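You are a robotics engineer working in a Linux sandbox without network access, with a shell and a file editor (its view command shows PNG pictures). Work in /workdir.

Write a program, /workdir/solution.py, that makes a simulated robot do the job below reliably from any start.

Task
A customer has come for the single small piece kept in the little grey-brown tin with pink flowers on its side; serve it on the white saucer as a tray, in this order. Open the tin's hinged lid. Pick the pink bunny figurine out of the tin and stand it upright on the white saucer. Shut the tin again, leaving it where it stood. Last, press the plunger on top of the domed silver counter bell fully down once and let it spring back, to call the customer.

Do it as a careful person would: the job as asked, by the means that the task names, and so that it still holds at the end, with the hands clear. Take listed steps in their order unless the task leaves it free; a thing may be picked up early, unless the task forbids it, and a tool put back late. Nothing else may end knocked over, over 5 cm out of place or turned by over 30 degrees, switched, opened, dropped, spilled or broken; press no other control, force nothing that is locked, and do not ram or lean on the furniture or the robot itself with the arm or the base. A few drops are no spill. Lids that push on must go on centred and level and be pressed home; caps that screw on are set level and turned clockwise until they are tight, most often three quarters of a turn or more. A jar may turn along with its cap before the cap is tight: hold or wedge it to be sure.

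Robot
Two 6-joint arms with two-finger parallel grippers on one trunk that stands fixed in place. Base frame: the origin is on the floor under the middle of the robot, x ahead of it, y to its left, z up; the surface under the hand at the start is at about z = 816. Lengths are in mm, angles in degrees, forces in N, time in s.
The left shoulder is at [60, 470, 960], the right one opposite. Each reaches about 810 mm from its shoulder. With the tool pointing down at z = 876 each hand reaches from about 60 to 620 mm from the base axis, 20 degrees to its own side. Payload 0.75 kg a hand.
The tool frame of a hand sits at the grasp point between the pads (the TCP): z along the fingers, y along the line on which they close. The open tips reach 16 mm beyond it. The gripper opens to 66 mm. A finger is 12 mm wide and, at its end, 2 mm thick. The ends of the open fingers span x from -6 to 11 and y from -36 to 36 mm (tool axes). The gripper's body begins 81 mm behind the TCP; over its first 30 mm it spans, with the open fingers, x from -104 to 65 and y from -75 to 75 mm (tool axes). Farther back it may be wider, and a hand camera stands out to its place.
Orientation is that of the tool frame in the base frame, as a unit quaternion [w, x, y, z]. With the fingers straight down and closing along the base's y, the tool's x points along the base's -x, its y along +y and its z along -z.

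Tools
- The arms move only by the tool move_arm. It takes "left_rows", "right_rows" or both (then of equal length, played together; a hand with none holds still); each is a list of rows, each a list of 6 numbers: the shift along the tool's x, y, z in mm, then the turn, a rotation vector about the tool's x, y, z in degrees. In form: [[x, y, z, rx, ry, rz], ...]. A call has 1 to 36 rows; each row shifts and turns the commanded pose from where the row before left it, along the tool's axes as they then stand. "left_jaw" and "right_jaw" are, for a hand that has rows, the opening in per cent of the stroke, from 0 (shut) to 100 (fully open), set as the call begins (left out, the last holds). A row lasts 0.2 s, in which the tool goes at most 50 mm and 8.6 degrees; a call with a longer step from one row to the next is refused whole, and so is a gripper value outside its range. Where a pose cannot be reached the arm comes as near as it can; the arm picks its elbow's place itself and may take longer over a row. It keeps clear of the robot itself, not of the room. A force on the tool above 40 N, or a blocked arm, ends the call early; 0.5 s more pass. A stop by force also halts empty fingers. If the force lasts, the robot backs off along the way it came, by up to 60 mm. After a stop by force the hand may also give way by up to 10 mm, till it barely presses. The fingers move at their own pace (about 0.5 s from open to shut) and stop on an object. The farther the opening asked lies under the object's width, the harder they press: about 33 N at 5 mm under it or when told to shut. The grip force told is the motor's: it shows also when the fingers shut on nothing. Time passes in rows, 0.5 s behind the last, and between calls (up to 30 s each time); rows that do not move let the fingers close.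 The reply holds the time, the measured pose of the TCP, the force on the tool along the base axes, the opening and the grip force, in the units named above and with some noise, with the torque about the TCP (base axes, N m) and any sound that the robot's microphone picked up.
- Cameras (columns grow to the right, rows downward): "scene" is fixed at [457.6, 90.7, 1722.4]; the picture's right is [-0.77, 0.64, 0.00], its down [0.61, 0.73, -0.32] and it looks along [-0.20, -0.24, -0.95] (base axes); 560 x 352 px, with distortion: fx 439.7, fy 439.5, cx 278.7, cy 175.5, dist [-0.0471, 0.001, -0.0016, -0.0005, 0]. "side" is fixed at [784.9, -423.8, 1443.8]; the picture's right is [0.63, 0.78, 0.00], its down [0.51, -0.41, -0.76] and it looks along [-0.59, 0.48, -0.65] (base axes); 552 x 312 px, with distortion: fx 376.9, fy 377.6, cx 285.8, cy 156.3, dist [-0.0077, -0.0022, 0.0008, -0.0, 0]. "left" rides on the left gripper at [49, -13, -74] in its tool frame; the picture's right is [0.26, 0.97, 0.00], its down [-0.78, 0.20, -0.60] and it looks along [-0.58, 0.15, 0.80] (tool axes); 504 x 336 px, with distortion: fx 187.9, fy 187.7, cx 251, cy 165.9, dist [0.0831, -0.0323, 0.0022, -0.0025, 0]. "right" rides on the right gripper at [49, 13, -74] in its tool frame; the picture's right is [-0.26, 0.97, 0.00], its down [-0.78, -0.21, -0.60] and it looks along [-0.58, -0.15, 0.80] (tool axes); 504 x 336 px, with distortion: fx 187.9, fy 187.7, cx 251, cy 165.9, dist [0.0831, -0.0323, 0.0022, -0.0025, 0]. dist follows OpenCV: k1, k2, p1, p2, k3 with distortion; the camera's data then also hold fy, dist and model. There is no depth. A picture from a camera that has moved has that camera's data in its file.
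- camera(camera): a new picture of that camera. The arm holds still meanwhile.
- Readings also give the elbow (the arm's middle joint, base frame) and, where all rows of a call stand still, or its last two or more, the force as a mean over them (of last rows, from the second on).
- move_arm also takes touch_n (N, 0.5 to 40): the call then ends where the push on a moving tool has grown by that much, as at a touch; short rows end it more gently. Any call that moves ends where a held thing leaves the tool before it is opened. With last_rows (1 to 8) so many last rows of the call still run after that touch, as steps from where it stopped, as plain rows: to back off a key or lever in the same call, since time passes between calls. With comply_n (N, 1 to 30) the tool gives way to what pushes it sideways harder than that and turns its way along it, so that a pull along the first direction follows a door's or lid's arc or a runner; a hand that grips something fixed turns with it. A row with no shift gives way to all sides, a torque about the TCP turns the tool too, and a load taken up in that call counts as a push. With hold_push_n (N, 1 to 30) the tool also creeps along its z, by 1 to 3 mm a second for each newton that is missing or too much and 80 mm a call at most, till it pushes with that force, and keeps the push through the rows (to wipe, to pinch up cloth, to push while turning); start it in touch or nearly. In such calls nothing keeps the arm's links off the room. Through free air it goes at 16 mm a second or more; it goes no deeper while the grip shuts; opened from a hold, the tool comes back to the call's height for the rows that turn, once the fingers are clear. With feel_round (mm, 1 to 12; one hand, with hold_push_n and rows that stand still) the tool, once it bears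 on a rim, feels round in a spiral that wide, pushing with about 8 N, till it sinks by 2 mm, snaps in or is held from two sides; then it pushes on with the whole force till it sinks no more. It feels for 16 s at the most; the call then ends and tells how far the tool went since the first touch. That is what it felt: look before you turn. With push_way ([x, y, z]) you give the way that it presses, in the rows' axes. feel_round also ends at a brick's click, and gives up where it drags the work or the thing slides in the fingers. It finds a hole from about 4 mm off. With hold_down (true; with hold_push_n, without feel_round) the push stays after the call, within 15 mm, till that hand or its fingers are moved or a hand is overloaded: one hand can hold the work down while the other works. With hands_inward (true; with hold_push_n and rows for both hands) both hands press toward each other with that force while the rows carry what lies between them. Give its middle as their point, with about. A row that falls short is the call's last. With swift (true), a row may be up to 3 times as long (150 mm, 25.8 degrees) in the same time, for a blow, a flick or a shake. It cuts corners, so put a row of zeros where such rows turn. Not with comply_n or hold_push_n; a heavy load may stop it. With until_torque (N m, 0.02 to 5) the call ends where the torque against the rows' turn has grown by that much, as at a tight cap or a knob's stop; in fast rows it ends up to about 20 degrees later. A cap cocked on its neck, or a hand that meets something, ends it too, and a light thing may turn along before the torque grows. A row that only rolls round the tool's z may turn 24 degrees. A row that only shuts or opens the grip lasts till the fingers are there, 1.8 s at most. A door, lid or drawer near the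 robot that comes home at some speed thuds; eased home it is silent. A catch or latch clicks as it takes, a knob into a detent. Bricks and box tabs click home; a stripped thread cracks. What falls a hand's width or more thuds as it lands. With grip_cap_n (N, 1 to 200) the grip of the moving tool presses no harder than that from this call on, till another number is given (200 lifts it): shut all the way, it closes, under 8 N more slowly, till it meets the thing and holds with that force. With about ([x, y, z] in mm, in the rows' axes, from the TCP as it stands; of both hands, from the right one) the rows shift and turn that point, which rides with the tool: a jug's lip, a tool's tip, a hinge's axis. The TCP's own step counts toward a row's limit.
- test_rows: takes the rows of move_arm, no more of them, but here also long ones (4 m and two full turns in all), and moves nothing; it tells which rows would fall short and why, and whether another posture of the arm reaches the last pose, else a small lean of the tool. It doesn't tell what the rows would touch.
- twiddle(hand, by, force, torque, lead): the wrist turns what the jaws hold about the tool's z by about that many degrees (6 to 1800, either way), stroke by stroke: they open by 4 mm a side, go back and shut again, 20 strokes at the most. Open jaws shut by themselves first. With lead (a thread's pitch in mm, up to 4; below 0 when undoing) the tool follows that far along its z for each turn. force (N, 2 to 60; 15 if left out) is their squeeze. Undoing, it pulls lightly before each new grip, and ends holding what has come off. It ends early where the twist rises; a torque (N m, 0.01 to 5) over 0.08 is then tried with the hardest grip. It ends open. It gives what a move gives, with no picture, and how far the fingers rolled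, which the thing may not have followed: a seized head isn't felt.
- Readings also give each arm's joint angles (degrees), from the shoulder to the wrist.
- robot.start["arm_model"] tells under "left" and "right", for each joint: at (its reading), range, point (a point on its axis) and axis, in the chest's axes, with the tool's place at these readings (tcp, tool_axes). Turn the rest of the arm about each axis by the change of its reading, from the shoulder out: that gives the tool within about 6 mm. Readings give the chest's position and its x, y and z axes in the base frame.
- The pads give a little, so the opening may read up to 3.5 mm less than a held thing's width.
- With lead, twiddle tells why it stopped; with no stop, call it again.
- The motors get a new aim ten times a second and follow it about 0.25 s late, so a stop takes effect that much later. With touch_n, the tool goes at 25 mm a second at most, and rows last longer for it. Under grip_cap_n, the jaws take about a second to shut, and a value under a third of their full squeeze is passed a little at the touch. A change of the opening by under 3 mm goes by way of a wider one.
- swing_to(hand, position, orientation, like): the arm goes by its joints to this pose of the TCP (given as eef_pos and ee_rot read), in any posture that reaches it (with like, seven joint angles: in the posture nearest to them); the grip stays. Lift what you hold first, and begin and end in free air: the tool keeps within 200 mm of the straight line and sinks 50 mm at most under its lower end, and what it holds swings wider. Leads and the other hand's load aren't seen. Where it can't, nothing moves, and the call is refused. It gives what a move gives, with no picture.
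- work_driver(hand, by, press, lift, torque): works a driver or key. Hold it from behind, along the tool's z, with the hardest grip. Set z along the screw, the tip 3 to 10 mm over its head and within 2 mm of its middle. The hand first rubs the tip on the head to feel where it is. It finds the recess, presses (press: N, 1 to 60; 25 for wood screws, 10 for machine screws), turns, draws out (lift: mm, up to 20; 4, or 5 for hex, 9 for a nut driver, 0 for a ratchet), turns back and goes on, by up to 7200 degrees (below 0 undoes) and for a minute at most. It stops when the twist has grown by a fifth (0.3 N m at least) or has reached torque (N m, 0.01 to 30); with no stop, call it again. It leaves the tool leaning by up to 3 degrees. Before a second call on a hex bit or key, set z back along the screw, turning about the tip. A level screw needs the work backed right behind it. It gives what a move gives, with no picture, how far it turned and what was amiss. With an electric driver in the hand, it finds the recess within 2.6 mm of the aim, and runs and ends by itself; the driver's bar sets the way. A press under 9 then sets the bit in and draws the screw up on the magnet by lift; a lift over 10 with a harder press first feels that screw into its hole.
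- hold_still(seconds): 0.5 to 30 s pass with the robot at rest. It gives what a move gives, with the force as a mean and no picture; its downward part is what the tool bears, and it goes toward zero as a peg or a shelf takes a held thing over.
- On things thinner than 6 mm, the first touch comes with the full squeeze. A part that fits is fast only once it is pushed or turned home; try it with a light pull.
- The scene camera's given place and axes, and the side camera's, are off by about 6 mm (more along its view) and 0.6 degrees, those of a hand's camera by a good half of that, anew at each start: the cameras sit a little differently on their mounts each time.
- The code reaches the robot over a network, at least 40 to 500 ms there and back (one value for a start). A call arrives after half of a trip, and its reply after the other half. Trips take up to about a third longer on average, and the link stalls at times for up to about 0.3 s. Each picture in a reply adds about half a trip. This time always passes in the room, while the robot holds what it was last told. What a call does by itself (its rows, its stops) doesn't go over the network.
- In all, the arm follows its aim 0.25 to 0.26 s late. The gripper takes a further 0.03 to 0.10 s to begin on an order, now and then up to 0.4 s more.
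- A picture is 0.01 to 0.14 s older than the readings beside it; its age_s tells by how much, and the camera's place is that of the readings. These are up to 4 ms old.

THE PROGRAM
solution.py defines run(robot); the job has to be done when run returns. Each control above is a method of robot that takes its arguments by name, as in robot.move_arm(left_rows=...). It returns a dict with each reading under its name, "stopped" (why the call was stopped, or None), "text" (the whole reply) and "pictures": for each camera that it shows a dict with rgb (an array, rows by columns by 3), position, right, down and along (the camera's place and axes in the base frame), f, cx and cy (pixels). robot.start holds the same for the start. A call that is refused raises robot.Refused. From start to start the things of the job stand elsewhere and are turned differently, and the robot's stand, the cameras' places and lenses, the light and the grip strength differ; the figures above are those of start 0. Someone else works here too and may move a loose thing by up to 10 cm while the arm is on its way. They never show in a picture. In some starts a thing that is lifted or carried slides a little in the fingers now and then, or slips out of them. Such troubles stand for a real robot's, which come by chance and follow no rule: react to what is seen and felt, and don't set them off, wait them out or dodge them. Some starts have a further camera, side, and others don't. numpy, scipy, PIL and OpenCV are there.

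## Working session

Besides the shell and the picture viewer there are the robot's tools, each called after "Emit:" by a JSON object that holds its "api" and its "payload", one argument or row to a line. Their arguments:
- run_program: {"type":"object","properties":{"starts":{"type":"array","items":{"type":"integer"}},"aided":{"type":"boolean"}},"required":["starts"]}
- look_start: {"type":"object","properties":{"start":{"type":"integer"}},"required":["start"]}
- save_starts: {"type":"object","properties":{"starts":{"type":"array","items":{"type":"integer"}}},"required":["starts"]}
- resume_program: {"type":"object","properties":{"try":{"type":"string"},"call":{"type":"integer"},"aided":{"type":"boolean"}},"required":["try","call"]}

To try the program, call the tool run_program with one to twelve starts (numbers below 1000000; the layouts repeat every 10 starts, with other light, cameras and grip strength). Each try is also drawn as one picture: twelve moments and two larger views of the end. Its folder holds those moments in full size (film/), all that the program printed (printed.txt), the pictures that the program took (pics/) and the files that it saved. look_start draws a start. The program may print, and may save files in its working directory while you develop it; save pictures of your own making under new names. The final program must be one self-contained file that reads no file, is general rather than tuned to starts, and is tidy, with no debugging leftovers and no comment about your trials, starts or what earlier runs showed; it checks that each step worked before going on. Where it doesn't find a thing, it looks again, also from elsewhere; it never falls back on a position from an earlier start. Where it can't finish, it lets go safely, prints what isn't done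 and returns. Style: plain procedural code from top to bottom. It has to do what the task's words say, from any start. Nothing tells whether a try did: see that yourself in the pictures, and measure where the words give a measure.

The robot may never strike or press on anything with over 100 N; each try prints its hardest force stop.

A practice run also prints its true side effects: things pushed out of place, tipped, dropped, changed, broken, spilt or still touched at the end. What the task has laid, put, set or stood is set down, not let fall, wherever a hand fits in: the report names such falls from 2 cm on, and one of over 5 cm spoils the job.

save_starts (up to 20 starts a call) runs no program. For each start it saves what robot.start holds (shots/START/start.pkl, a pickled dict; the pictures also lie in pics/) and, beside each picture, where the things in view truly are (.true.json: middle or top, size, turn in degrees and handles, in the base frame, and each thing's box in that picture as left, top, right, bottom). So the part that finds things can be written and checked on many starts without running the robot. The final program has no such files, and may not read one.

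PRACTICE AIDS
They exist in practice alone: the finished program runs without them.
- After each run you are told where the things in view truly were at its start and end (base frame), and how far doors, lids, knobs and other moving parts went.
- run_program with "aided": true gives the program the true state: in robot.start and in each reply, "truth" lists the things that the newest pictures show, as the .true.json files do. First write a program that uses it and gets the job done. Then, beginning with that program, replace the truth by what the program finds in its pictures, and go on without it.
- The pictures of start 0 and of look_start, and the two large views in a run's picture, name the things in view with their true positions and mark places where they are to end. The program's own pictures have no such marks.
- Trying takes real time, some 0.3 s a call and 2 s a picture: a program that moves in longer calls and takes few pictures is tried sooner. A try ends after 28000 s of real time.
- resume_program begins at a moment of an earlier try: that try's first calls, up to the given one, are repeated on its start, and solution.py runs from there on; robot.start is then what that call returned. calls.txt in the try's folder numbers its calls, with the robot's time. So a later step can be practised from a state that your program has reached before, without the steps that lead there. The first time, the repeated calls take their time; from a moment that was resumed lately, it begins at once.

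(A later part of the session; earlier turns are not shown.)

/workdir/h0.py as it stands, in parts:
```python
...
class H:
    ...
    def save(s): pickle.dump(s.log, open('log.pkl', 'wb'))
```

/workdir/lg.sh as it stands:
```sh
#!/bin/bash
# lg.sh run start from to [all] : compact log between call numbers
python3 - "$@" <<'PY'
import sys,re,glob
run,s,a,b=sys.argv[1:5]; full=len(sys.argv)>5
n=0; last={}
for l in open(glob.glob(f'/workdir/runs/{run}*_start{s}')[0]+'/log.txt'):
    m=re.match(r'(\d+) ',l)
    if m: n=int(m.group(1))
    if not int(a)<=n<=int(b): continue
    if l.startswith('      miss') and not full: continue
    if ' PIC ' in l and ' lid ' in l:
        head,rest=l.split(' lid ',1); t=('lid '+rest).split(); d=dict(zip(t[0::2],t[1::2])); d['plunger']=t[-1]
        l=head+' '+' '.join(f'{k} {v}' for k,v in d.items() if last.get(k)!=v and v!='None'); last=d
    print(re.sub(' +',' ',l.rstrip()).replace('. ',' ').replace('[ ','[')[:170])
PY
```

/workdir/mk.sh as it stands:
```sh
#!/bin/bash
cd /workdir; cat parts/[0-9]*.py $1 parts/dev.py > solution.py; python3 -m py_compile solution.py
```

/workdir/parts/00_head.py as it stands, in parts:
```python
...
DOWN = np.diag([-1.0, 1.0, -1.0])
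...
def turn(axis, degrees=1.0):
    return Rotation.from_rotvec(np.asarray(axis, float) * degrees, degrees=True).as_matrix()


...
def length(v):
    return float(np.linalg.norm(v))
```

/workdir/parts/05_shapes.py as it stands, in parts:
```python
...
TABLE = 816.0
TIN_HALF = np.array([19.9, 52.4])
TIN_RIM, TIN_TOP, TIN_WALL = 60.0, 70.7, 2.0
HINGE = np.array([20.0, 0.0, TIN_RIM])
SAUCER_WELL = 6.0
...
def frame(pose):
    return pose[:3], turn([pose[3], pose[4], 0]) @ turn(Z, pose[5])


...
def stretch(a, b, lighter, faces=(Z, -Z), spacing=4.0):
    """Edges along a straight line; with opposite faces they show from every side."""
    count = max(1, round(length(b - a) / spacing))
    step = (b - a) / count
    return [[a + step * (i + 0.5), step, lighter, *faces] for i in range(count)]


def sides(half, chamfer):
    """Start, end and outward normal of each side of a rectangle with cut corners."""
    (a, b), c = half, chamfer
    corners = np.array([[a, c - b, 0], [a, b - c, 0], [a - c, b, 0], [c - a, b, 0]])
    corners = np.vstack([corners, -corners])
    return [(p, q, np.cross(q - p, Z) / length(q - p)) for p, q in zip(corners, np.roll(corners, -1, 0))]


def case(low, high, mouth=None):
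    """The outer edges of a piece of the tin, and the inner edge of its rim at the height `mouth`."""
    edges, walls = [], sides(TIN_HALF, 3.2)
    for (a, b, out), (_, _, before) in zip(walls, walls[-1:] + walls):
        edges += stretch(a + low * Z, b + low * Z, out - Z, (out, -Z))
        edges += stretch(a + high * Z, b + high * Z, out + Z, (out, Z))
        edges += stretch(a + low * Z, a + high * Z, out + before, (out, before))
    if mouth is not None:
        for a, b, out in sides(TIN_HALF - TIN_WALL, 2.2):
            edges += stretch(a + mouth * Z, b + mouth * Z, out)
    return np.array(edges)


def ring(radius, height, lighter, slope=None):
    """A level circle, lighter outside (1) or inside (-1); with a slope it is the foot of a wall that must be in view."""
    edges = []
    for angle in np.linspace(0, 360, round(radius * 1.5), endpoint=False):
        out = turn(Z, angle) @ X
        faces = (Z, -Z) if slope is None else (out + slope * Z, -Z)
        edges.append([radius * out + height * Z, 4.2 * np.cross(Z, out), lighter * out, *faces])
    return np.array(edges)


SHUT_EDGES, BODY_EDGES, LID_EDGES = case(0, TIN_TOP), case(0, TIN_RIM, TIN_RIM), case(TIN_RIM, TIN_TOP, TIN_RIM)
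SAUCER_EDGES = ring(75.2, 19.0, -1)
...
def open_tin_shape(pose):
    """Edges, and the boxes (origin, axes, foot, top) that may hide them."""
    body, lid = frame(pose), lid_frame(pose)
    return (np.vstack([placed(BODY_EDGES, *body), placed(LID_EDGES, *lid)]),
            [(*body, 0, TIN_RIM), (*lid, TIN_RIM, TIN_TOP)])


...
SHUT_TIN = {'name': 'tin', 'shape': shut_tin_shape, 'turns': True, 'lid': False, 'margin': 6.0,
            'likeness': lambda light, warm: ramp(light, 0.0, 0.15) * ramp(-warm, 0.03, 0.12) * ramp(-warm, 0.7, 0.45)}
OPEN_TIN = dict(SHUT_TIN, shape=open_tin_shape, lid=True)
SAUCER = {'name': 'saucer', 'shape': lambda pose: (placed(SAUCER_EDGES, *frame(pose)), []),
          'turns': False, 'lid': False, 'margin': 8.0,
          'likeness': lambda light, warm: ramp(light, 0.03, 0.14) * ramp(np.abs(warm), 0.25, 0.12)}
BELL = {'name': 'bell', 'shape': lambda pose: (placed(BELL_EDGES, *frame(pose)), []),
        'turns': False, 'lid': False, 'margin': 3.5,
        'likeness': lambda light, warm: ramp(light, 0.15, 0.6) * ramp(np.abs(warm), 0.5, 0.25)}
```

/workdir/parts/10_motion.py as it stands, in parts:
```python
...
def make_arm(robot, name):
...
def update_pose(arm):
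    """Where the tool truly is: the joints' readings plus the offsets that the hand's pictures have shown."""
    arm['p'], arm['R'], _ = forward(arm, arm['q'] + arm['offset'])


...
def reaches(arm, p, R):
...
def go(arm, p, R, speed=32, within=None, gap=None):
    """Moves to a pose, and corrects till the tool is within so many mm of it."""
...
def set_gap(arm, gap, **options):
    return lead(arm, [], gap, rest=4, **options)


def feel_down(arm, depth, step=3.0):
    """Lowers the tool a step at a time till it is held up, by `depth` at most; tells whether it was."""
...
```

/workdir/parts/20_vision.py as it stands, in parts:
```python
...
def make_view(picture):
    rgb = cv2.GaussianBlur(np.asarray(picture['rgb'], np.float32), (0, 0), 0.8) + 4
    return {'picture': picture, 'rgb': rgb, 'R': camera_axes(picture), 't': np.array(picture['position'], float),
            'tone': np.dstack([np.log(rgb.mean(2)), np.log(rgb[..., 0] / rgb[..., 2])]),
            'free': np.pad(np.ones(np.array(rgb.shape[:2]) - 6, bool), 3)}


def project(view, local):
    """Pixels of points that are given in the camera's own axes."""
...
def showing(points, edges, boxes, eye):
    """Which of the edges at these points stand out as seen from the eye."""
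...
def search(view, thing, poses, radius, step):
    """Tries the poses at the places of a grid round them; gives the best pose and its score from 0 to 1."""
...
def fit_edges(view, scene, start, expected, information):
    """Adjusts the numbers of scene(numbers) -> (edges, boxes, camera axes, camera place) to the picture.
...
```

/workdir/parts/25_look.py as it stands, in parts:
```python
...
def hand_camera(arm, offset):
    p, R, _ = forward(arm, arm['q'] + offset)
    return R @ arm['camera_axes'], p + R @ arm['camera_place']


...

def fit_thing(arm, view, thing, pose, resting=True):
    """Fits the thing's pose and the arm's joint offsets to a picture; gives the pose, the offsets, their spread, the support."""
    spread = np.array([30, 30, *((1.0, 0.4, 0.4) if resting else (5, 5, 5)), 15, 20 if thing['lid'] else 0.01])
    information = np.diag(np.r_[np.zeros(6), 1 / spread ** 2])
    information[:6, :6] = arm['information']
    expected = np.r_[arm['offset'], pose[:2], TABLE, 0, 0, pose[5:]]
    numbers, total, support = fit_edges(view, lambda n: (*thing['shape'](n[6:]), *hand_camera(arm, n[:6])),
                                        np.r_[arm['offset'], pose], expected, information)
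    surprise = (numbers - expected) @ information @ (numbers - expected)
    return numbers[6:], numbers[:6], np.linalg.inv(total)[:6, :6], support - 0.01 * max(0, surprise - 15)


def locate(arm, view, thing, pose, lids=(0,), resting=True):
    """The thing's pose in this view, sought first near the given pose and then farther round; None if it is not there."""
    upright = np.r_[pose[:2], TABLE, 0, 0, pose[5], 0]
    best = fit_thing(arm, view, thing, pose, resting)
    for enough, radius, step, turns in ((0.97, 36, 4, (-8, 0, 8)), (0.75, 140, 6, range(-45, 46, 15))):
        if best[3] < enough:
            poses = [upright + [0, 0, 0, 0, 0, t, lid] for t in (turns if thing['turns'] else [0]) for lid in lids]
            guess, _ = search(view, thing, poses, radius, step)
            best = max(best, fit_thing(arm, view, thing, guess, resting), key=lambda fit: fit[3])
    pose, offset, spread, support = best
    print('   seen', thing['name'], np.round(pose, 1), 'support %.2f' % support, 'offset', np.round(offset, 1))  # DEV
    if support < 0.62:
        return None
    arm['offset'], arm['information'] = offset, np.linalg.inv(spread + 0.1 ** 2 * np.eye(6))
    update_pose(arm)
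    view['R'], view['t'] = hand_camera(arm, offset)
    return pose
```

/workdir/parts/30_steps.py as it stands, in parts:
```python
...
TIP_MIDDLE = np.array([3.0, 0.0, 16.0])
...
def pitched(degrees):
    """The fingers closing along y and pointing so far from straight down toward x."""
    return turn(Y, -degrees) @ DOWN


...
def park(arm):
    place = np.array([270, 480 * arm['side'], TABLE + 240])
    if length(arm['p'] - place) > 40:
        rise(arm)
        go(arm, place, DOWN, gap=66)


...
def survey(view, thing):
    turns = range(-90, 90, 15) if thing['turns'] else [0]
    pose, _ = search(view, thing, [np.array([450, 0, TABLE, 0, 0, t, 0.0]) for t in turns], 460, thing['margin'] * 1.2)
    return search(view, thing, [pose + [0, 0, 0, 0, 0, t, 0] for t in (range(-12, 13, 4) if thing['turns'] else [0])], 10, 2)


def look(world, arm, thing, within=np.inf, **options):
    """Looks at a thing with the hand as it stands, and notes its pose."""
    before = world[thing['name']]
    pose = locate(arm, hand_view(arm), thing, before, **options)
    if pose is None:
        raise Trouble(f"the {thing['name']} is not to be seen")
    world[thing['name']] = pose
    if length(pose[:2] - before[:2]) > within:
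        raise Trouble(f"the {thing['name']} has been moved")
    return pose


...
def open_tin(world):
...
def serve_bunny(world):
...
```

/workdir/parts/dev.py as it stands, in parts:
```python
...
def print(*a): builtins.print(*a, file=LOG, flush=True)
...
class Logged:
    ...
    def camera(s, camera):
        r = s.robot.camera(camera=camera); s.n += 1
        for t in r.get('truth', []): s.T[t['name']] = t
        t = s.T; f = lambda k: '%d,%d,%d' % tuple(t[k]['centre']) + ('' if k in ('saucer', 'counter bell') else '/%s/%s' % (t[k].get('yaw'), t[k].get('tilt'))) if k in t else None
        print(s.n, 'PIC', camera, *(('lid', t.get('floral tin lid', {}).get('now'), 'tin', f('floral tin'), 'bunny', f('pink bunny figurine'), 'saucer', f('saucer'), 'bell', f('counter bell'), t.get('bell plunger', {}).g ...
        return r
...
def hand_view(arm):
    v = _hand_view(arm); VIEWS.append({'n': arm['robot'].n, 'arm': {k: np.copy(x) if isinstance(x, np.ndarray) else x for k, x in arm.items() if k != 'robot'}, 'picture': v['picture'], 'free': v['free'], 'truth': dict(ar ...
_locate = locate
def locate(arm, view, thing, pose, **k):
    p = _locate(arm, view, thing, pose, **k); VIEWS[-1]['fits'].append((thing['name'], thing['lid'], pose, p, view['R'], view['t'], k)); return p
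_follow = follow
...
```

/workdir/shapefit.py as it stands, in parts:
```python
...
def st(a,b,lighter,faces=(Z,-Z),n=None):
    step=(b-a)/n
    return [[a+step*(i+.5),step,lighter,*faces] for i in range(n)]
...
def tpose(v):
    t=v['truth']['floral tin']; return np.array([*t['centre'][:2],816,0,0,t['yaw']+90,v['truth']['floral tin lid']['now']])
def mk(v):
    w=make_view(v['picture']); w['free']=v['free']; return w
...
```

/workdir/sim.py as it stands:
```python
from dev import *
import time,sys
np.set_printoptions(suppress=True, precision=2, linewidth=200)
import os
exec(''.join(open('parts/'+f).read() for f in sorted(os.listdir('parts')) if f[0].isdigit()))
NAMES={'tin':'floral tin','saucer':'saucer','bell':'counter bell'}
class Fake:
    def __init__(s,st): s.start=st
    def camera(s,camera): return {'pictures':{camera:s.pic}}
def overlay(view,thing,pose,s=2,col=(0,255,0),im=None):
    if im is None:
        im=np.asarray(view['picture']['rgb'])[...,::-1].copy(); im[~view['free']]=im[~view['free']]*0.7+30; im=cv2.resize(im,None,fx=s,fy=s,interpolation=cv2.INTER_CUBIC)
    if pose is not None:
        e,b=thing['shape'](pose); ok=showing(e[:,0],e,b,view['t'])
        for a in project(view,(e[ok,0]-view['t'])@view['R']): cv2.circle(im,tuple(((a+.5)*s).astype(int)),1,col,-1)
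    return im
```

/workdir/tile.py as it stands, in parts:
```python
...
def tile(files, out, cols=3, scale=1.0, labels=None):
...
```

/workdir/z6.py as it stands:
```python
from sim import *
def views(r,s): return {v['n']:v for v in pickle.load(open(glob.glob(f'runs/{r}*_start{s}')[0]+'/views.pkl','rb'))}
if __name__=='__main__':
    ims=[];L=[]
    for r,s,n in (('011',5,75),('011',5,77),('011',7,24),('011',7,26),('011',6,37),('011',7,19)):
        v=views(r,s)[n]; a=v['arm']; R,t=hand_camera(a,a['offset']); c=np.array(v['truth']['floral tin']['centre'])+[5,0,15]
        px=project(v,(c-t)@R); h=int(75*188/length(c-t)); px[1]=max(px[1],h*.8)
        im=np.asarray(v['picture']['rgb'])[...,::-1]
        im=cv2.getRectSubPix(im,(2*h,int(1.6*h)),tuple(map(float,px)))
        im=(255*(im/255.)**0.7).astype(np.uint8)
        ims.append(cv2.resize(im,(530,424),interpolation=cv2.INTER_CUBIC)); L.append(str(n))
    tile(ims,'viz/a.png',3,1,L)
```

```bash
cd /workdir && python3 - <<'EOF'
p='parts/05_shapes.py'; s=open(p).read()
s=s.replace('''TIN_HALF = np.array([19.9, 52.4])
TIN_RIM, TIN_TOP, TIN_WALL = 60.0, 70.7, 2.0
HINGE = np.array([20.0, 0.0, TIN_RIM])''','''TIN_HALF = np.array([19.6, 52.1])
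TIN_RIM, TIN_TOP, TIN_WALL = 60.0, 71.2, 1.6
HINGE = np.array([20.4, 0.0, 59.1])''')
a=s.index('def case('); b=s.index('def ring(')
s=s[:a]+'''def case(low, high, hinged=None):
    """The outer edges of a piece of the tin, but for the one at the back at the height `hinged`."""
    edges, walls = [], sides(TIN_HALF, 3.2)
    for (a, b, out), (_, _, before) in zip(walls, walls[-1:] + walls):
        edges += stretch(a + low * Z, a + high * Z, out + before, (out, before))
        for height, face in ((low, -Z), (high, Z)):
            if height != hinged or out[0] < 0.5:
                edges += stretch(a + height * Z, b + height * Z, out + face, (out, face))
    return edges


def lip(inset, height, lighter):
    """The edge at which the tin's front borders on its dark inside."""
    return stretch(np.array([inset - TIN_HALF[0], -46, height]), np.array([inset - TIN_HALF[0], 46, height]), lighter)


'''+s[b:]
s=s.replace('''SHUT_EDGES, BODY_EDGES, LID_EDGES = case(0, TIN_TOP), case(0, TIN_RIM, TIN_RIM), case(TIN_RIM, TIN_TOP, TIN_RIM)''','''SHUT_EDGES = np.array(case(0.9, TIN_TOP))
BODY_EDGES = np.array(case(0.9, TIN_RIM, TIN_RIM) + lip(TIN_WALL, TIN_RIM, -X - 0.5 * Z))
LID_EDGES = np.array(case(TIN_RIM + 0.7, TIN_TOP, TIN_RIM + 0.7) + lip(0.4, TIN_RIM + 0.7, Z))''')
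s=s.replace("(*lid, TIN_RIM, TIN_TOP)]","(*lid, TIN_RIM + 1, TIN_TOP)]")
open(p,'w').write(s)
p='parts/25_look.py'; s=open(p).read()
a=s.index('def fit_thing(')
s=s[:a]+'''def fit_thing(arm, view, thing, pose, resting=True):
    """Fits the thing's pose and the arm's joint offsets to a picture; gives the pose, the offsets, their spread, the support."""
    spread = np.array([15, 15, *((0.7, 0.3, 0.3) if resting else (5, 5, 5)), 10, 8 if thing['lid'] else 0.01])
    information = np.diag(np.r_[np.zeros(6), 1 / spread ** 2])
    information[:6, :6] = arm['information']
    expected = np.r_[arm['offset'], pose[:2], TABLE, 0, 0, pose[5:]]
    numbers, total, support = fit_edges(view, lambda n: (*thing['shape'](n[6:]), *hand_camera(arm, n[:6])),
                                        np.r_[arm['offset'], pose], expected, information)
    surprise = (numbers - expected) @ information @ (numbers - expected)
    overturn = max(0, -3 - numbers[12], numbers[12] - 103)
    return numbers[6:], numbers[:6], np.linalg.inv(total)[:6, :6], support - 0.01 * max(0, surprise - 12) - 0.02 * overturn


def locate(arm, view, thing, pose, resting=True):
    """The thing's pose in this view, sought first near the given pose and then farther round; None if it is not there."""
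    best = fit_thing(arm, view, thing, pose, resting)
    lids = (0, 15, 30, 50, 75, 97) if thing['lid'] else (0,)
    for enough, radius, step, turns in ((0.95, 28, 4, (-6, 0, 6)), (0.8, 140, 6, range(-45, 46, 15))):
        if best[3] < enough:
            for lid in lids:
                poses = [np.r_[pose[:2], TABLE, 0, 0, pose[5] + t, lid] for t in (turns if thing['turns'] else [0])]
                fit = fit_thing(arm, view, thing, search(view, thing, poses, radius, step)[0], resting)
                best = fit if fit[3] > best[3] + 0.02 else best
    pose, offset, spread, support = best
    print('   seen', thing['name'], np.round(pose, 1), 'support %.2f' % support, 'offset', np.round(offset, 1))  # DEV
    if support < 0.7:
        return None
    arm['offset'], arm['information'] = offset, np.linalg.inv(spread + 0.1 ** 2 * np.eye(6))
    update_pose(arm)
    view['R'], view['t'] = hand_camera(arm, offset)
    return pose
'''
open(p,'w').write(s)
import re
p='parts/30_steps.py'; s=open(p).read()
s=re.sub(r', lids=\([^)]*\)','',s); open(p,'w').write(s)
EOF
cat > tv4.py <<'EOF'
from z6 import *
import sim,builtins
from shapefit import tpose,mk
mode=sys.argv[1]; rng=np.random.default_rng(1)
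last=[None]
sim.print=lambda *a: last.__setitem__(0,a)
RUNS=[('010',0),('011',1),('011',3),('011',5),('011',6),('011',7)] if len(sys.argv)<3 else [(x.split(':')[0],int(x.split(':')[1])) for x in sys.argv[2:]]
for r,s in RUNS:
    V=views(r,s); st={}
    for v in V.values():
        for f in v['fits']:
            if f[0]!='tin': continue
            a=dict(v['arm']); nm=a['name']
            if nm in st: a['offset'],a['information']=st[nm]
            else: a['offset'],a['information']=v['arm']['offset'],v['arm']['information']
            w=mk(v); w['R'],w['t']=hand_camera(a,a['offset']); tp=tpose(v); g=tp.copy()
            if mode=='near': g[:2]+=rng.normal(0,3,2); g[5]+=rng.normal(0,2); g[6]=np.clip(g[6]+rng.normal(0,5),0,100)*f[1]
            if mode=='lid': g[:2]+=rng.normal(0,3,2); g[6]=rng.choice([0,30,60,97])*f[1]
            if mode=='far': g[:2]+=rng.uniform(-70,70,2); g[5]+=rng.uniform(-25,25); g[6]=rng.choice([0,30,60,97])*f[1]
            t=time.time(); p=locate(a,w,OPEN_TIN if f[1] else SHUT_TIN,g); t=time.time()-t
            st[nm]=a['offset'],a['information']
            e=None if p is None else (p-tp)
            if p is None or abs(e[6])>3 or length(e[:2])>7 or abs(e[5])>3 or float(last[0][3].split()[1])<.85 or mode=='near' and f[1]: print(r,s,nm[0],v['n'],'lid %.0f'%tp[6],None if p is None else e[[0,1,2,5,6]].round(1),last[0][3],'%.1fs'%t)
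EOF
(python3 tv4.py near > o1.txt &  python3 tv4.py lid > o2.txt; wait); cat o1.txt; echo; cat o2.txt
```

```text
010 0 r 23 lid 44 [ 0.8  1.7 -0.   0.6  0.3] support 0.98 0.1s
010 0 r 25 lid 44 [-0.1  1.7  0.   0.6 -0.3] support 0.94 0.9s
010 0 r 31 lid 98 [ 1.5  1.5 -0.1  0.7 -0.6] support 0.99 0.1s
010 0 r 33 lid 98 [ 1.5  1.2 -0.1  0.5 -0.3] support 0.99 0.1s
010 0 r 35 lid 98 [-0.6  0.3  0.1  0.8 -1.8] support 1.00 0.9s
010 0 r 39 lid 98 [-1.1 -0.1  0.1  0.7 -0.7] support 1.00 0.1s
010 0 r 64 lid 98 [ 0.1  0.2 -0.3  1.4 -0.8] support 0.99 0.1s
010 0 r 66 lid 98 [-0.5 -0.1  0.1  1.2 -0.2] support 0.97 0.1s
010 0 r 81 lid -0 [ 0.6  2.2 -0.2  1.1  0.1] support 0.89 0.9s
011 1 l 22 lid 38 [-0.5 -5.1 -0.1 -0.2  0.2] support 0.95 0.9s
011 1 l 24 lid 38 [-0.4 -3.9 -0.2 -0.4 -0.3] support 0.93 0.9s
011 1 l 31 lid 94 [ 2.4 -4.7  0.   0.1 -0.4] support 1.00 0.1s
011 1 l 33 lid 94 [ 2.5 -4.1 -0.   0.  -0.5] support 1.00 0.1s
011 1 l 35 lid 94 [ 1.5 -2.4  0.2  0.   0.2] support 1.00 0.1s
011 1 l 39 lid 94 [ 0.8 -1.5  0.1 -0.1 -0.5] support 1.00 0.1s
011 1 l 70 lid 95 [ 2.2 -2.8 -0.2 -0.7 -1.6] support 1.00 0.1s
011 1 l 72 lid 95 [ 1.3 -1.5 -0.1 -0.9  1.1] support 0.98 0.1s
011 1 l 88 lid -0 [ 1.  -2.3 -0.3 -0.   0.2] support 0.90 0.9s
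011 3 l 24 lid 41 [-0.2 -2.1 -0.1 -0.4  0.6] support 1.00 0.1s
011 3 l 26 lid 41 [-0.9 -2.1  0.  -0.4 -0.2] support 0.90 0.9s
011 3 l 32 lid 95 [ 2.7 -2.  -0.1  0.1 -0.2] support 1.00 0.1s
011 3 r 35 lid 95 [ 3.  -2.9  0.  -0.6  0.1] support 0.99 0.1s
011 3 r 37 lid 95 [ 1.8 -1.5  0.1 -0.6 -0.6] support 0.99 0.1s
011 3 r 44 lid 95 [ 0.2 -0.4  0.1 -0.2 -0.9] support 1.00 0.1s
011 3 l 72 lid 96 [ 2.4 -2.7  0.1 -0.7 -0.6] support 1.00 0.1s
011 3 l 74 lid 96 [ 0.8 -1.8 -0.1 -0.7  0.5] support 0.98 0.1s
011 3 l 90 lid -0 [-0.5 -3.4 -0.2 -0.3  0.2] support 0.87 1.0s
011 5 l 5 lid -0 [-6.  -3.7 -0.  -2.2  0. ] support 1.00 0.1s
011 5 r 12 lid -0 [-0.3 -2.6  0.2 -0.4  0. ] support 0.77 0.5s
011 5 r 28 lid 36 [-1.4 -0.6 -0.3 -1.4  0.1] support 0.92 0.9s
011 5 r 30 lid 36 [ 0.  -1.6  0.1 -1.4 -0.3] support 0.94 0.9s
011 5 r 37 lid 100 [-2.7 -1.1 -0.1 -0.2 -2. ] support 1.00 0.9s
011 5 r 39 lid 100 [-2.3 -1.3 -0.  -0.2 -2. ] support 1.00 0.9s
011 5 r 41 lid 100 [-2.1 -1.2  0.1 -0.2 -1.4] support 1.00 0.1s
011 5 r 48 lid 100 [-1.9 -2.3 -0.  -0.2  0.5] support 0.95 0.1s
011 5 l 75 lid 100 [-4.5 -2.7  0.2 -2.1 -1.7] support 0.99 0.9s
011 5 l 77 lid 100 [ 2.   5.2 -0.1 -2.7 -1.6] support 0.98 0.8s
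011 6 l 24 lid 43 [-2.8 -3.5  0.  -0.3  0.2] support 1.00 0.1s
011 6 l 26 lid 43 [-2.7 -3.1 -0.  -0.6  0.2] support 0.93 0.8s
011 6 l 32 lid 93 [-1.  -3.  -0.  -0.4 -0.4] support 1.00 0.1s
011 6 r 35 lid 93 [-0.1 -2.7 -0.  -0.7 -0.8] support 0.99 0.1s
011 6 r 37 lid 93 [-2.8 -1.2  0.1 -1.3 -1.2] support 1.00 0.1s
011 6 r 42 lid 93 [-2.7 -1.1 -0.  -1.1  6.9] support 0.98 0.9s
011 7 l 24 lid 32 [-2.1 -2.9  0.1  0.2 -0.1] support 0.91 0.9s
011 7 l 26 lid 32 [-14.    1.4   0.7  -1.  -33.3] support 0.95 0.9s
011 7 l 32 lid 39 [-2.5 -2.5 -0.4 -0.3 -0.1] support 0.91 0.9s

011 3 l 26 lid 41 [ -2.8  -1.1   0.1   0.1 -18.6] support 0.92 0.9s
011 3 r 35 lid 95 [ 4.9 -5.9  0.  -1.4  0.5] support 0.99 0.9s
011 5 r 12 lid -0 [-0.9 -2.3  0.2 -0.5  0. ] support 0.76 0.5s
011 5 r 41 lid 100 [-2.2 -1.7  0.1 -0.3 -3.1] support 1.00 0.9s
011 5 r 48 lid 100 [-2.6 -2.3 -0.1 -0.2 -3.5] support 0.93 1.1s
011 6 r 42 lid 93 [-1.8 -1.5 -0.1 -0.8  6.8] support 0.98 1.0s
011 7 l 26 lid 32 [-13.5   2.    0.7  -1.  -33.3] support 0.96 1.0s
```

```bash
cd /workdir && python3 - <<'EOF'
p='parts/25_look.py'; s=open(p).read()
a=s.index('def locate('); b=s.index("    pose, offset, spread, support = best")
s=s[:a]+'''def locate(arm, view, thing, pose, widely=False, resting=True):
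    """The thing's pose in this view, sought near the given pose or also farther round; None if it is not there."""
    best = fit_thing(arm, view, thing, pose, resting)
    lids = (0, 15, 30, 50, 75, 97) if thing['lid'] and widely else (pose[6],)
    for enough, radius, step, turns in ((0.95, 24, 4, (-6, 0, 6)), (0.85, 140, 6, range(-45, 46, 15)))[:1 + widely]:
        if best[3] < enough:
            for lid in lids:
                poses = [np.r_[pose[:2], TABLE, 0, 0, pose[5] + t, lid] for t in (turns if thing['turns'] else [0])]
                fit = fit_thing(arm, view, thing, search(view, thing, poses, radius, step)[0], resting)
                best = fit if fit[3] > best[3] + 0.02 + 0.002 * abs(fit[0][6] - pose[6]) else best
'''+s[b:]
open(p,'w').write(s)
p='parts/30_steps.py'; s=open(p).read()
s=s.replace("pose = locate(arm, hand_view(arm), thing, before, **options)","pose = locate(arm, hand_view(arm), thing, before, within == np.inf, **options)")
open(p,'w').write(s)
p='parts/dev.py'; s=open(p).read()
s=s.replace("def locate(arm, view, thing, pose, **k):\n    p = _locate(arm, view, thing, pose, **k)","def locate(arm, view, thing, pose, *a, **k):\n    p = _locate(arm, view, thing, pose, *a, **k)").replace("view['t'], k))","view['t'], a))")
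open(p,'w').write(s)
EOF
cat > parts/t3.py <<'EOF'


def run(robot):
    world = {'robot': robot, 'arms': [make_arm(robot, 'left'), make_arm(robot, 'right')]}
    for arm in world['arms']:
        park(arm)
    view = make_view(robot.camera(camera='scene')['pictures']['scene'])
    for thing in (SHUT_TIN, SAUCER, BELL):
        world[thing['name']] = survey(view, thing)[0]
    open_tin(world)
    serve_bunny(world)
    arm = world['arms'][1]
    centre = world['saucer'][:3] + 36 * Z
    grip = arm['R']
    for k in range(4):
        for yaw, pitch, d in ((0, -15, 25), (0, 20, 35), (0, 52, 35), (-40, 45, 35)):
            R = turn(Z, yaw) @ pitched(pitch)
            pose = (centre - R @ np.array([5, 0, d + 25]), R)
            if reaches(arm, *pose):
                go(arm, *pose, gap=66)
                locate(arm, hand_view(arm), SAUCER, world['saucer'])
        if k == 3: break
        # turn the bunny by -60
        R = turn(Z, [0, -60, -120][k]) @ DOWN
        go(arm, centre + 60 * Z - R @ TIP_MIDDLE, R, gap=60)
        go(arm, centre + 2 * Z - R @ TIP_MIDDLE, R, speed=8, within=2)
        set_gap(arm, 0, grip_cap_n=20)
        go(arm, centre + 14 * Z - R @ TIP_MIDDLE, R, speed=5)
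        R = turn(Z, -60) @ R
        go(arm, centre + 16 * Z - R @ TIP_MIDDLE, R, speed=20, within=2)
        hand_view(arm)
        feel_down(arm, 30)
        set_gap(arm, 60)
        go(arm, centre + 70 * Z - R @ TIP_MIDDLE, R, speed=8)
EOF
./mk.sh parts/t3.py
```

```text
(no output)
```

Emit:
{"api": "run_program", "payload": {
  "starts": [4],
  "aided": true
}}

```text
start 4: the program ran to its end; ended at 272 s after 132 calls; force stops 0; side effects: pink bunny is still touched; picture: runs/012_start4/film.png
truly, at the start (base frame, mm): floral tin lid middle [420.0, -50.0, 884.0], turned to -0.0 degrees (shut 0.0, open 100.0); saucer middle [369.0, -224.0, 826.0], turned 152.0 degrees; bell plunger middle [380.0, 120.0, 873.0], slid to -0.0 (shut 0.0, open 6.0); counter bell middle [380.0, 120.0, 839.0], turned -90.0 degrees; floral tin middle [419.0, -50.0, 846.0], turned -90.0 degrees; piggy bank middle [618.0, 104.0, 874.0], turned -70.0 degrees; tag drawer middle [397.0, 42.0, 706.0], slid to 0.0 (shut 0.0, open 340.0); dip dish middle [580.0, -70.0, 831.0], turned -90.0 degrees; rubber price stamp middle [540.0, -190.0, 855.0], turned -90.0 degrees; coin middle [685.0, -20.0, 817.0], turned -90.0 degrees; coin middle [672.0, -85.0, 817.0], turned 50.0 degrees; pad of price tickets middle [555.0, -300.0, 821.0], turned -90.0 degrees; coin middle [700.0, -55.0, 817.0], turned -20.0 degrees
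truly, at the end (base frame, mm): floral tin lid middle [447.0, -52.0, 895.0], turned to 96.4 degrees (shut 0.0, open 100.0); pink bunny figurine middle [371.0, -216.0, 867.0], turned 149.0 degrees; saucer middle [369.0, -224.0, 826.0], turned 152.0 degrees; bell plunger middle [380.0, 120.0, 873.0], slid to -0.0 (shut 0.0, open 6.0); rubber price stamp middle [540.0, -190.0, 855.0], turned -90.0 degrees; floral tin middle [417.0, -53.0, 846.0], turned -89.0 degrees; pad of price tickets middle [555.0, -300.0, 821.0], turned -90.0 degrees; dip dish middle [580.0, -70.0, 831.0], turned -90.0 degrees; ink pad middle [544.0, -445.0, 823.0], turned -90.0 degrees; ball of wrapping paper middle [680.0, -184.0, 830.0]; tag drawer middle [397.0, 42.0, 706.0], slid to 0.0 (shut 0.0, open 340.0); ink pad lid middle [616.0, -445.0, 819.0], turned to 180.0 degrees (shut 0.0, open 180.0); coin middle [672.0, -85.0, 817.0], turned 50.0 degrees; counter bell middle [380.0, 120.0, 839.0], turned -90.0 degrees; coin middle [700.0, -55.0, 817.0], turned -20.0 degrees; cloth drawer middle [397.0, -562.0, 706.0], slid to 0.0 (shut 0.0, open 340.0)
truly, parts that move: floral tin lid turns from 0 (shut) to 100 (open) degrees: -0 at the start, -0 to 96.4 on the way, 96.4 at the end; bell plunger slides from 0 (shut) to 6 (open) mm: -0 at the start, -0 to -0 on the way, -0 at the end; tag drawer slides from 0 (shut) to 340 (open) mm: 0 at the start, 0 to 0 on the way, 0 at the end; cloth drawer slides from 0 (shut) to 340 (open) mm: 0 at the start, 0 to 0 on the way, 0 at the end; ink pad lid turns from 0 (shut) to 180 (open) degrees: 180 at the start, 180 to 180 on the way, 180 at the end
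TROUBLE the right arm has no good posture for [ 364. -223.  883.]
```

```bash
cd /workdir && ./lg.sh 012 4 36 140 | grep -v ' r t' | grep -v seen | cut -c1-90; cat > z7.py <<'EOF'
from z6 import *
V=views('012',4); ims=[];L=[]
for v in V.values():
    if v['n']>60 and v['fits']:
        R,t=v['fits'][0][4:6]; c=np.array(v['truth']['pink bunny figurine']['centre'])
        px=project(v,(c-t)@R); h=int(38*188/length(c-t))+4
        im=np.asarray(v['picture']['rgb'])[...,::-1]
        im=cv2.getRectSubPix(im,(2*h,2*h),tuple(map(float,px)))[::-1,::-1]
        ims.append(cv2.resize(im,(300,300),interpolation=cv2.INTER_CUBIC)); L.append(str(v['n']))
tile(ims,'viz/a.png',4,1,L)
EOF
python3 z7.py
```

```text
37 PIC right lid 95.8 tin 419,-52,846/-90.0/0 bunny 419,-52,847/-90.0/0 saucer 369,-224,82
44 PIC right
46 PIC right
48 PIC right lid 96.4 tin 418,-52,846/-89.0/0 bunny 418,-50,848/-90.0/3
50 PIC right tin 417,-53,846/-89.0/0 bunny 416,-53,864/-90.0/3
52 PIC right bunny 417,-52,914/-90.0/3
54 PIC right bunny 367,-217,914/-90.0/2
56 PIC right bunny 368,-224,865/-91.0/3
felt True
63 PIC right bunny 370,-224,850/-91.0/3
66 PIC right bunny 369,-225,850/-91.0/0
68 PIC right
70 PIC right
72 PIC right
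74 PIC right
85 PIC right bunny 367,-219,858/-148.0/1
93 PIC right bunny 368,-219,850/-149.0/0
95 PIC right
97 PIC right
99 PIC right
112 PIC right bunny 372,-218,864/150.0/2
122 PIC right bunny 374,-218,850/150.0/0
124 PIC right
126 PIC right
128 PIC right
TROUBLE the right arm has no good posture for [364 -223 883.]
```

View /workdir/viz/a.png

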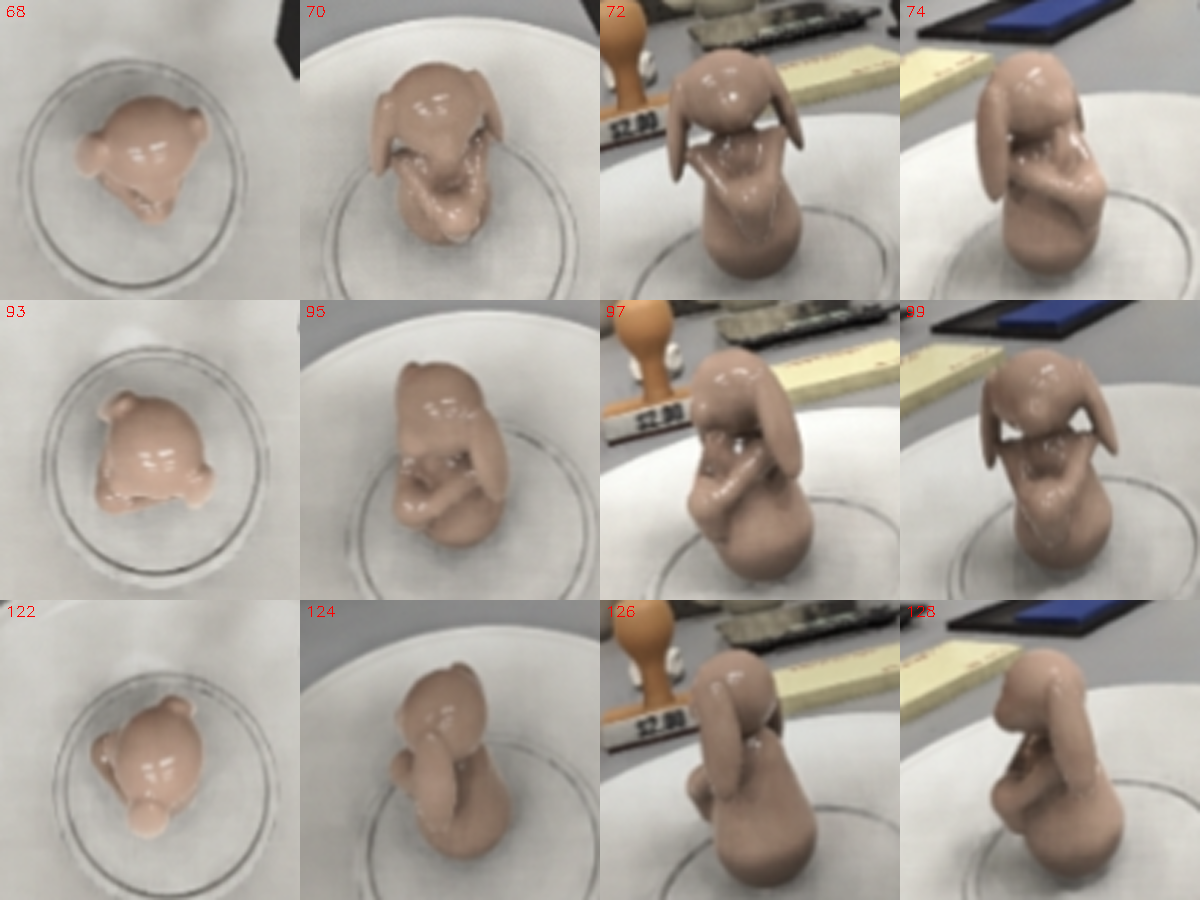

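```bash
cd /workdir && cat > bunfit.py <<'EOF'
from z6 import *
from shapefit import mk
# centre(3), radii(3), tilt about x, tilt about y
P0=np.array([[3,0,13,13.5,13.5,14.5,0,0],[4,0,26,9,9.5,12,0,0],[1,0,45,10,10,9.5,0,0],[-6,0,41,5,5,4.5,0,0],[-11,0,22,4.5,5.5,7,0,0],
 [3,13,39,5,2.5,14,14,0],[3,-13,39,5,2.5,14,-14,0],[-4,7,26,3,3,12,-35,55],[-4,-7,26,3,3,12,35,55]],float)
def outline(P,pose,eye,count=28):
    origin,R=frame(pose)
    A=R@Rotation.from_rotvec(np.c_[P[:,6:8],np.zeros(len(P))],degrees=True).as_matrix()*P[:,None,3:6]
    C=origin+P[:,:3]@R.T; inv=np.linalg.inv(A)
    e=np.einsum('kij,kj->ki',inv,eye-C); d=np.linalg.norm(e,axis=1,keepdims=True)
    u=np.cross(e,[.3,.9,.1]); u/=np.linalg.norm(u,axis=1,keepdims=True); w=np.cross(e/d,u)
    a=np.linspace(0,2*np.pi,count,endpoint=False)[None,:,None]
    out=np.cos(a)*u[:,None]+np.sin(a)*w[:,None]; tan=np.cos(a)*w[:,None]-np.sin(a)*u[:,None]
    s=(e/d**2)[:,None]+out*np.sqrt(1-1/d**2)[:,None]
    pts=(C[:,None]+np.einsum('kij,kmj->kmi',A,s)).reshape(-1,3); tan=np.einsum('kij,kmj->kmi',A,tan).reshape(-1,3)*2*np.pi/count
    nrm=np.einsum('kji,kmj->kmi',inv,s).reshape(-1,3); nrm/=np.linalg.norm(nrm,axis=1,keepdims=True)
    rays=np.einsum('kij,mj->kmi',inv,pts-eye); rays/=np.linalg.norm(rays,axis=2,keepdims=True)
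    hid=(np.linalg.norm(np.cross(rays,e[:,None]),axis=2)<.999).any(0)
    return np.stack([pts,tan,nrm,np.tile(Z,(len(pts),1)),np.where(hid[:,None],Z,-Z)],1),[]
if __name__=='__main__':
  V=views('012',4); vs=[v for v in V.values() if v['n']>60 and v['fits']]
  V9={v['n']:v for v in pickle.load(open(glob.glob('runs/009*')[0]+'/views.pkl','rb'))}; vs+=[V9[n] for n in (61,63,65)]
  P=P0.copy(); k=P.size; sig=np.tile([1.5,1.5,1.5,1,1,1,6,6.],len(P)); D={}
  for it in range(4):
    J=np.diag(1/sig**2); ims=[]; L=[]; S=P.ravel().copy()
    for i,v in enumerate(vs):
        R,t=v['fits'][0][4:6]; b=v['truth']['pink bunny figurine']; sa=v['fits'][0][3]
        off=sa[:3]-np.r_[v['truth']['saucer']['centre'][:2],816]
        tp=np.r_[np.r_[b['centre'][:2],822]+off,0,0,(b['yaw']+90+180)%360-180]; w=mk(v)
        info=np.zeros((k+6,k+6)); info[:k,:k]=J; info[k:,k:]=np.diag(1/np.array([.8,.8,.8,.5,.5,1])**2)
        if i not in D:
            D[i]=fit_edges(w,lambda n:(*outline(P,np.r_[n,0],t),R,t),tp,tp,info[k:,k:]/4)[0]
        n,tot,sup=fit_edges(w,lambda n:(*outline(n[:k].reshape(-1,8),np.r_[n[k:],0],t),R,t),np.r_[S,D[i]],np.r_[S,tp],info)
        S=n[:k]; D[i]=n[k:]; J=np.linalg.inv(np.linalg.inv(tot)[:k,:k])
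        if it==3:
            pp=S.reshape(-1,8); n,_,sup=fit_edges(w,lambda n:(*outline(P,np.r_[n,0],t),R,t),D[i],tp,info[k:,k:])
            print(v['n'],'%.2f'%sup,(n-tp).round(1)); e,_=outline(P,np.r_[n,0],t); ok=showing(e[:,0],e,[],t)
            c=tp[:3]+27*Z; px=project(v,(c-t)@R); h=int(38*188/length(c-t))+4; z=300/(2*h)
            im=cv2.resize(cv2.getRectSubPix(np.asarray(v['picture']['rgb'])[...,::-1],(2*h,2*h),tuple(map(float,px))),(300,300),interpolation=cv2.INTER_CUBIC)
            for q in project(v,(e[ok,0]-t)@R): cv2.circle(im,tuple(((q-px)*z+149.5).round().astype(int)),1,(0,200,0),-1)
            ims.append(im[::-1,::-1]); L.append(str(v['n']))
    if it<3: P=S.reshape(-1,8).copy()
  print(np.array2string(P,precision=1,separator=', ')); tile(ims,'viz/a.png',5,1,L); np.save('bunny.npy',P)
EOF
time python3 bunfit.py
```

```text
68 1.00 [ 0.1 -0.3 -0.   0.1 -0.   0.2]
70 0.95 [ 0.3 -0.1  0.1 -0.   0.1  0.1]
72 0.92 [-0.  -0.   0.1 -0.  -0.  -0. ]
74 0.99 [ 0.   0.1  0.1  0.  -0.  -0.4]
93 1.00 [-0.2  0.2 -0.1 -0.  -0.   0.1]
95 1.00 [ 0.   0.2  0.  -0.1  0.  -0. ]
97 0.89 [-0.   0.4 -0.1 -0.  -0.   0.3]
99 0.94 [-0.   0.3  0.2 -0.  -0.   0.2]
122 1.00 [-0.3  0.  -0.   0.  -0.  -0.2]
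124 1.00 [-0.3  0.  -0.1  0.1  0.  -0.1]
126 0.90 [-0.1 -0.  -0.2 -0.  -0.  -0.3]
128 0.95 [-0.4 -0.1 -0.  -0.  -0.   0.1]
61 0.92 [ 0.   0.2  0.  -0.  -0.  -0.1]
63 0.95 [ 0.   0.4  0.1 -0.1  0.   0. ]
65 0.99 [-0.   0.5 -0.  -0.  -0.1 -0.1]
[[  3.3,  -0.1,   9.9,  12.9,  12.8,  13.3,  -1.3,  -3.7],
 [  3.2,   0.4,  23.7,   8.8,   9.8,  11.4,   0.1,  -1.8],
 [  2.3,  -0.3,  44.4,  10. ,  11.6,  10.5,  -1.4,   0.9],
 [ -5.6,   0.2,  41.6,   4.9,   4.6,   4.8,  -0.2,   0. ],
 [-10.8,  -0.3,  20.9,   4.8,   5.4,   6.3,   0.5,  -1.9],
 [  3.2,  13.4,  37.8,   4.7,   2.5,  13.7,  11.7,  -0.2],
 [  3.7, -13.8,  37.8,   4.6,   2.5,  13.7, -11.5,  -1. ],
 [ -4.8,   6.2,  26.2,   3. ,   3.3,  12. , -33.6,  55.7],
 [ -5.2,  -6.3,  26.1,   3.2,   3.5,  11.6,  33.1,  53.4]]
real	1m20.656s
user	1m20.575s
sys	0m0.228s
```

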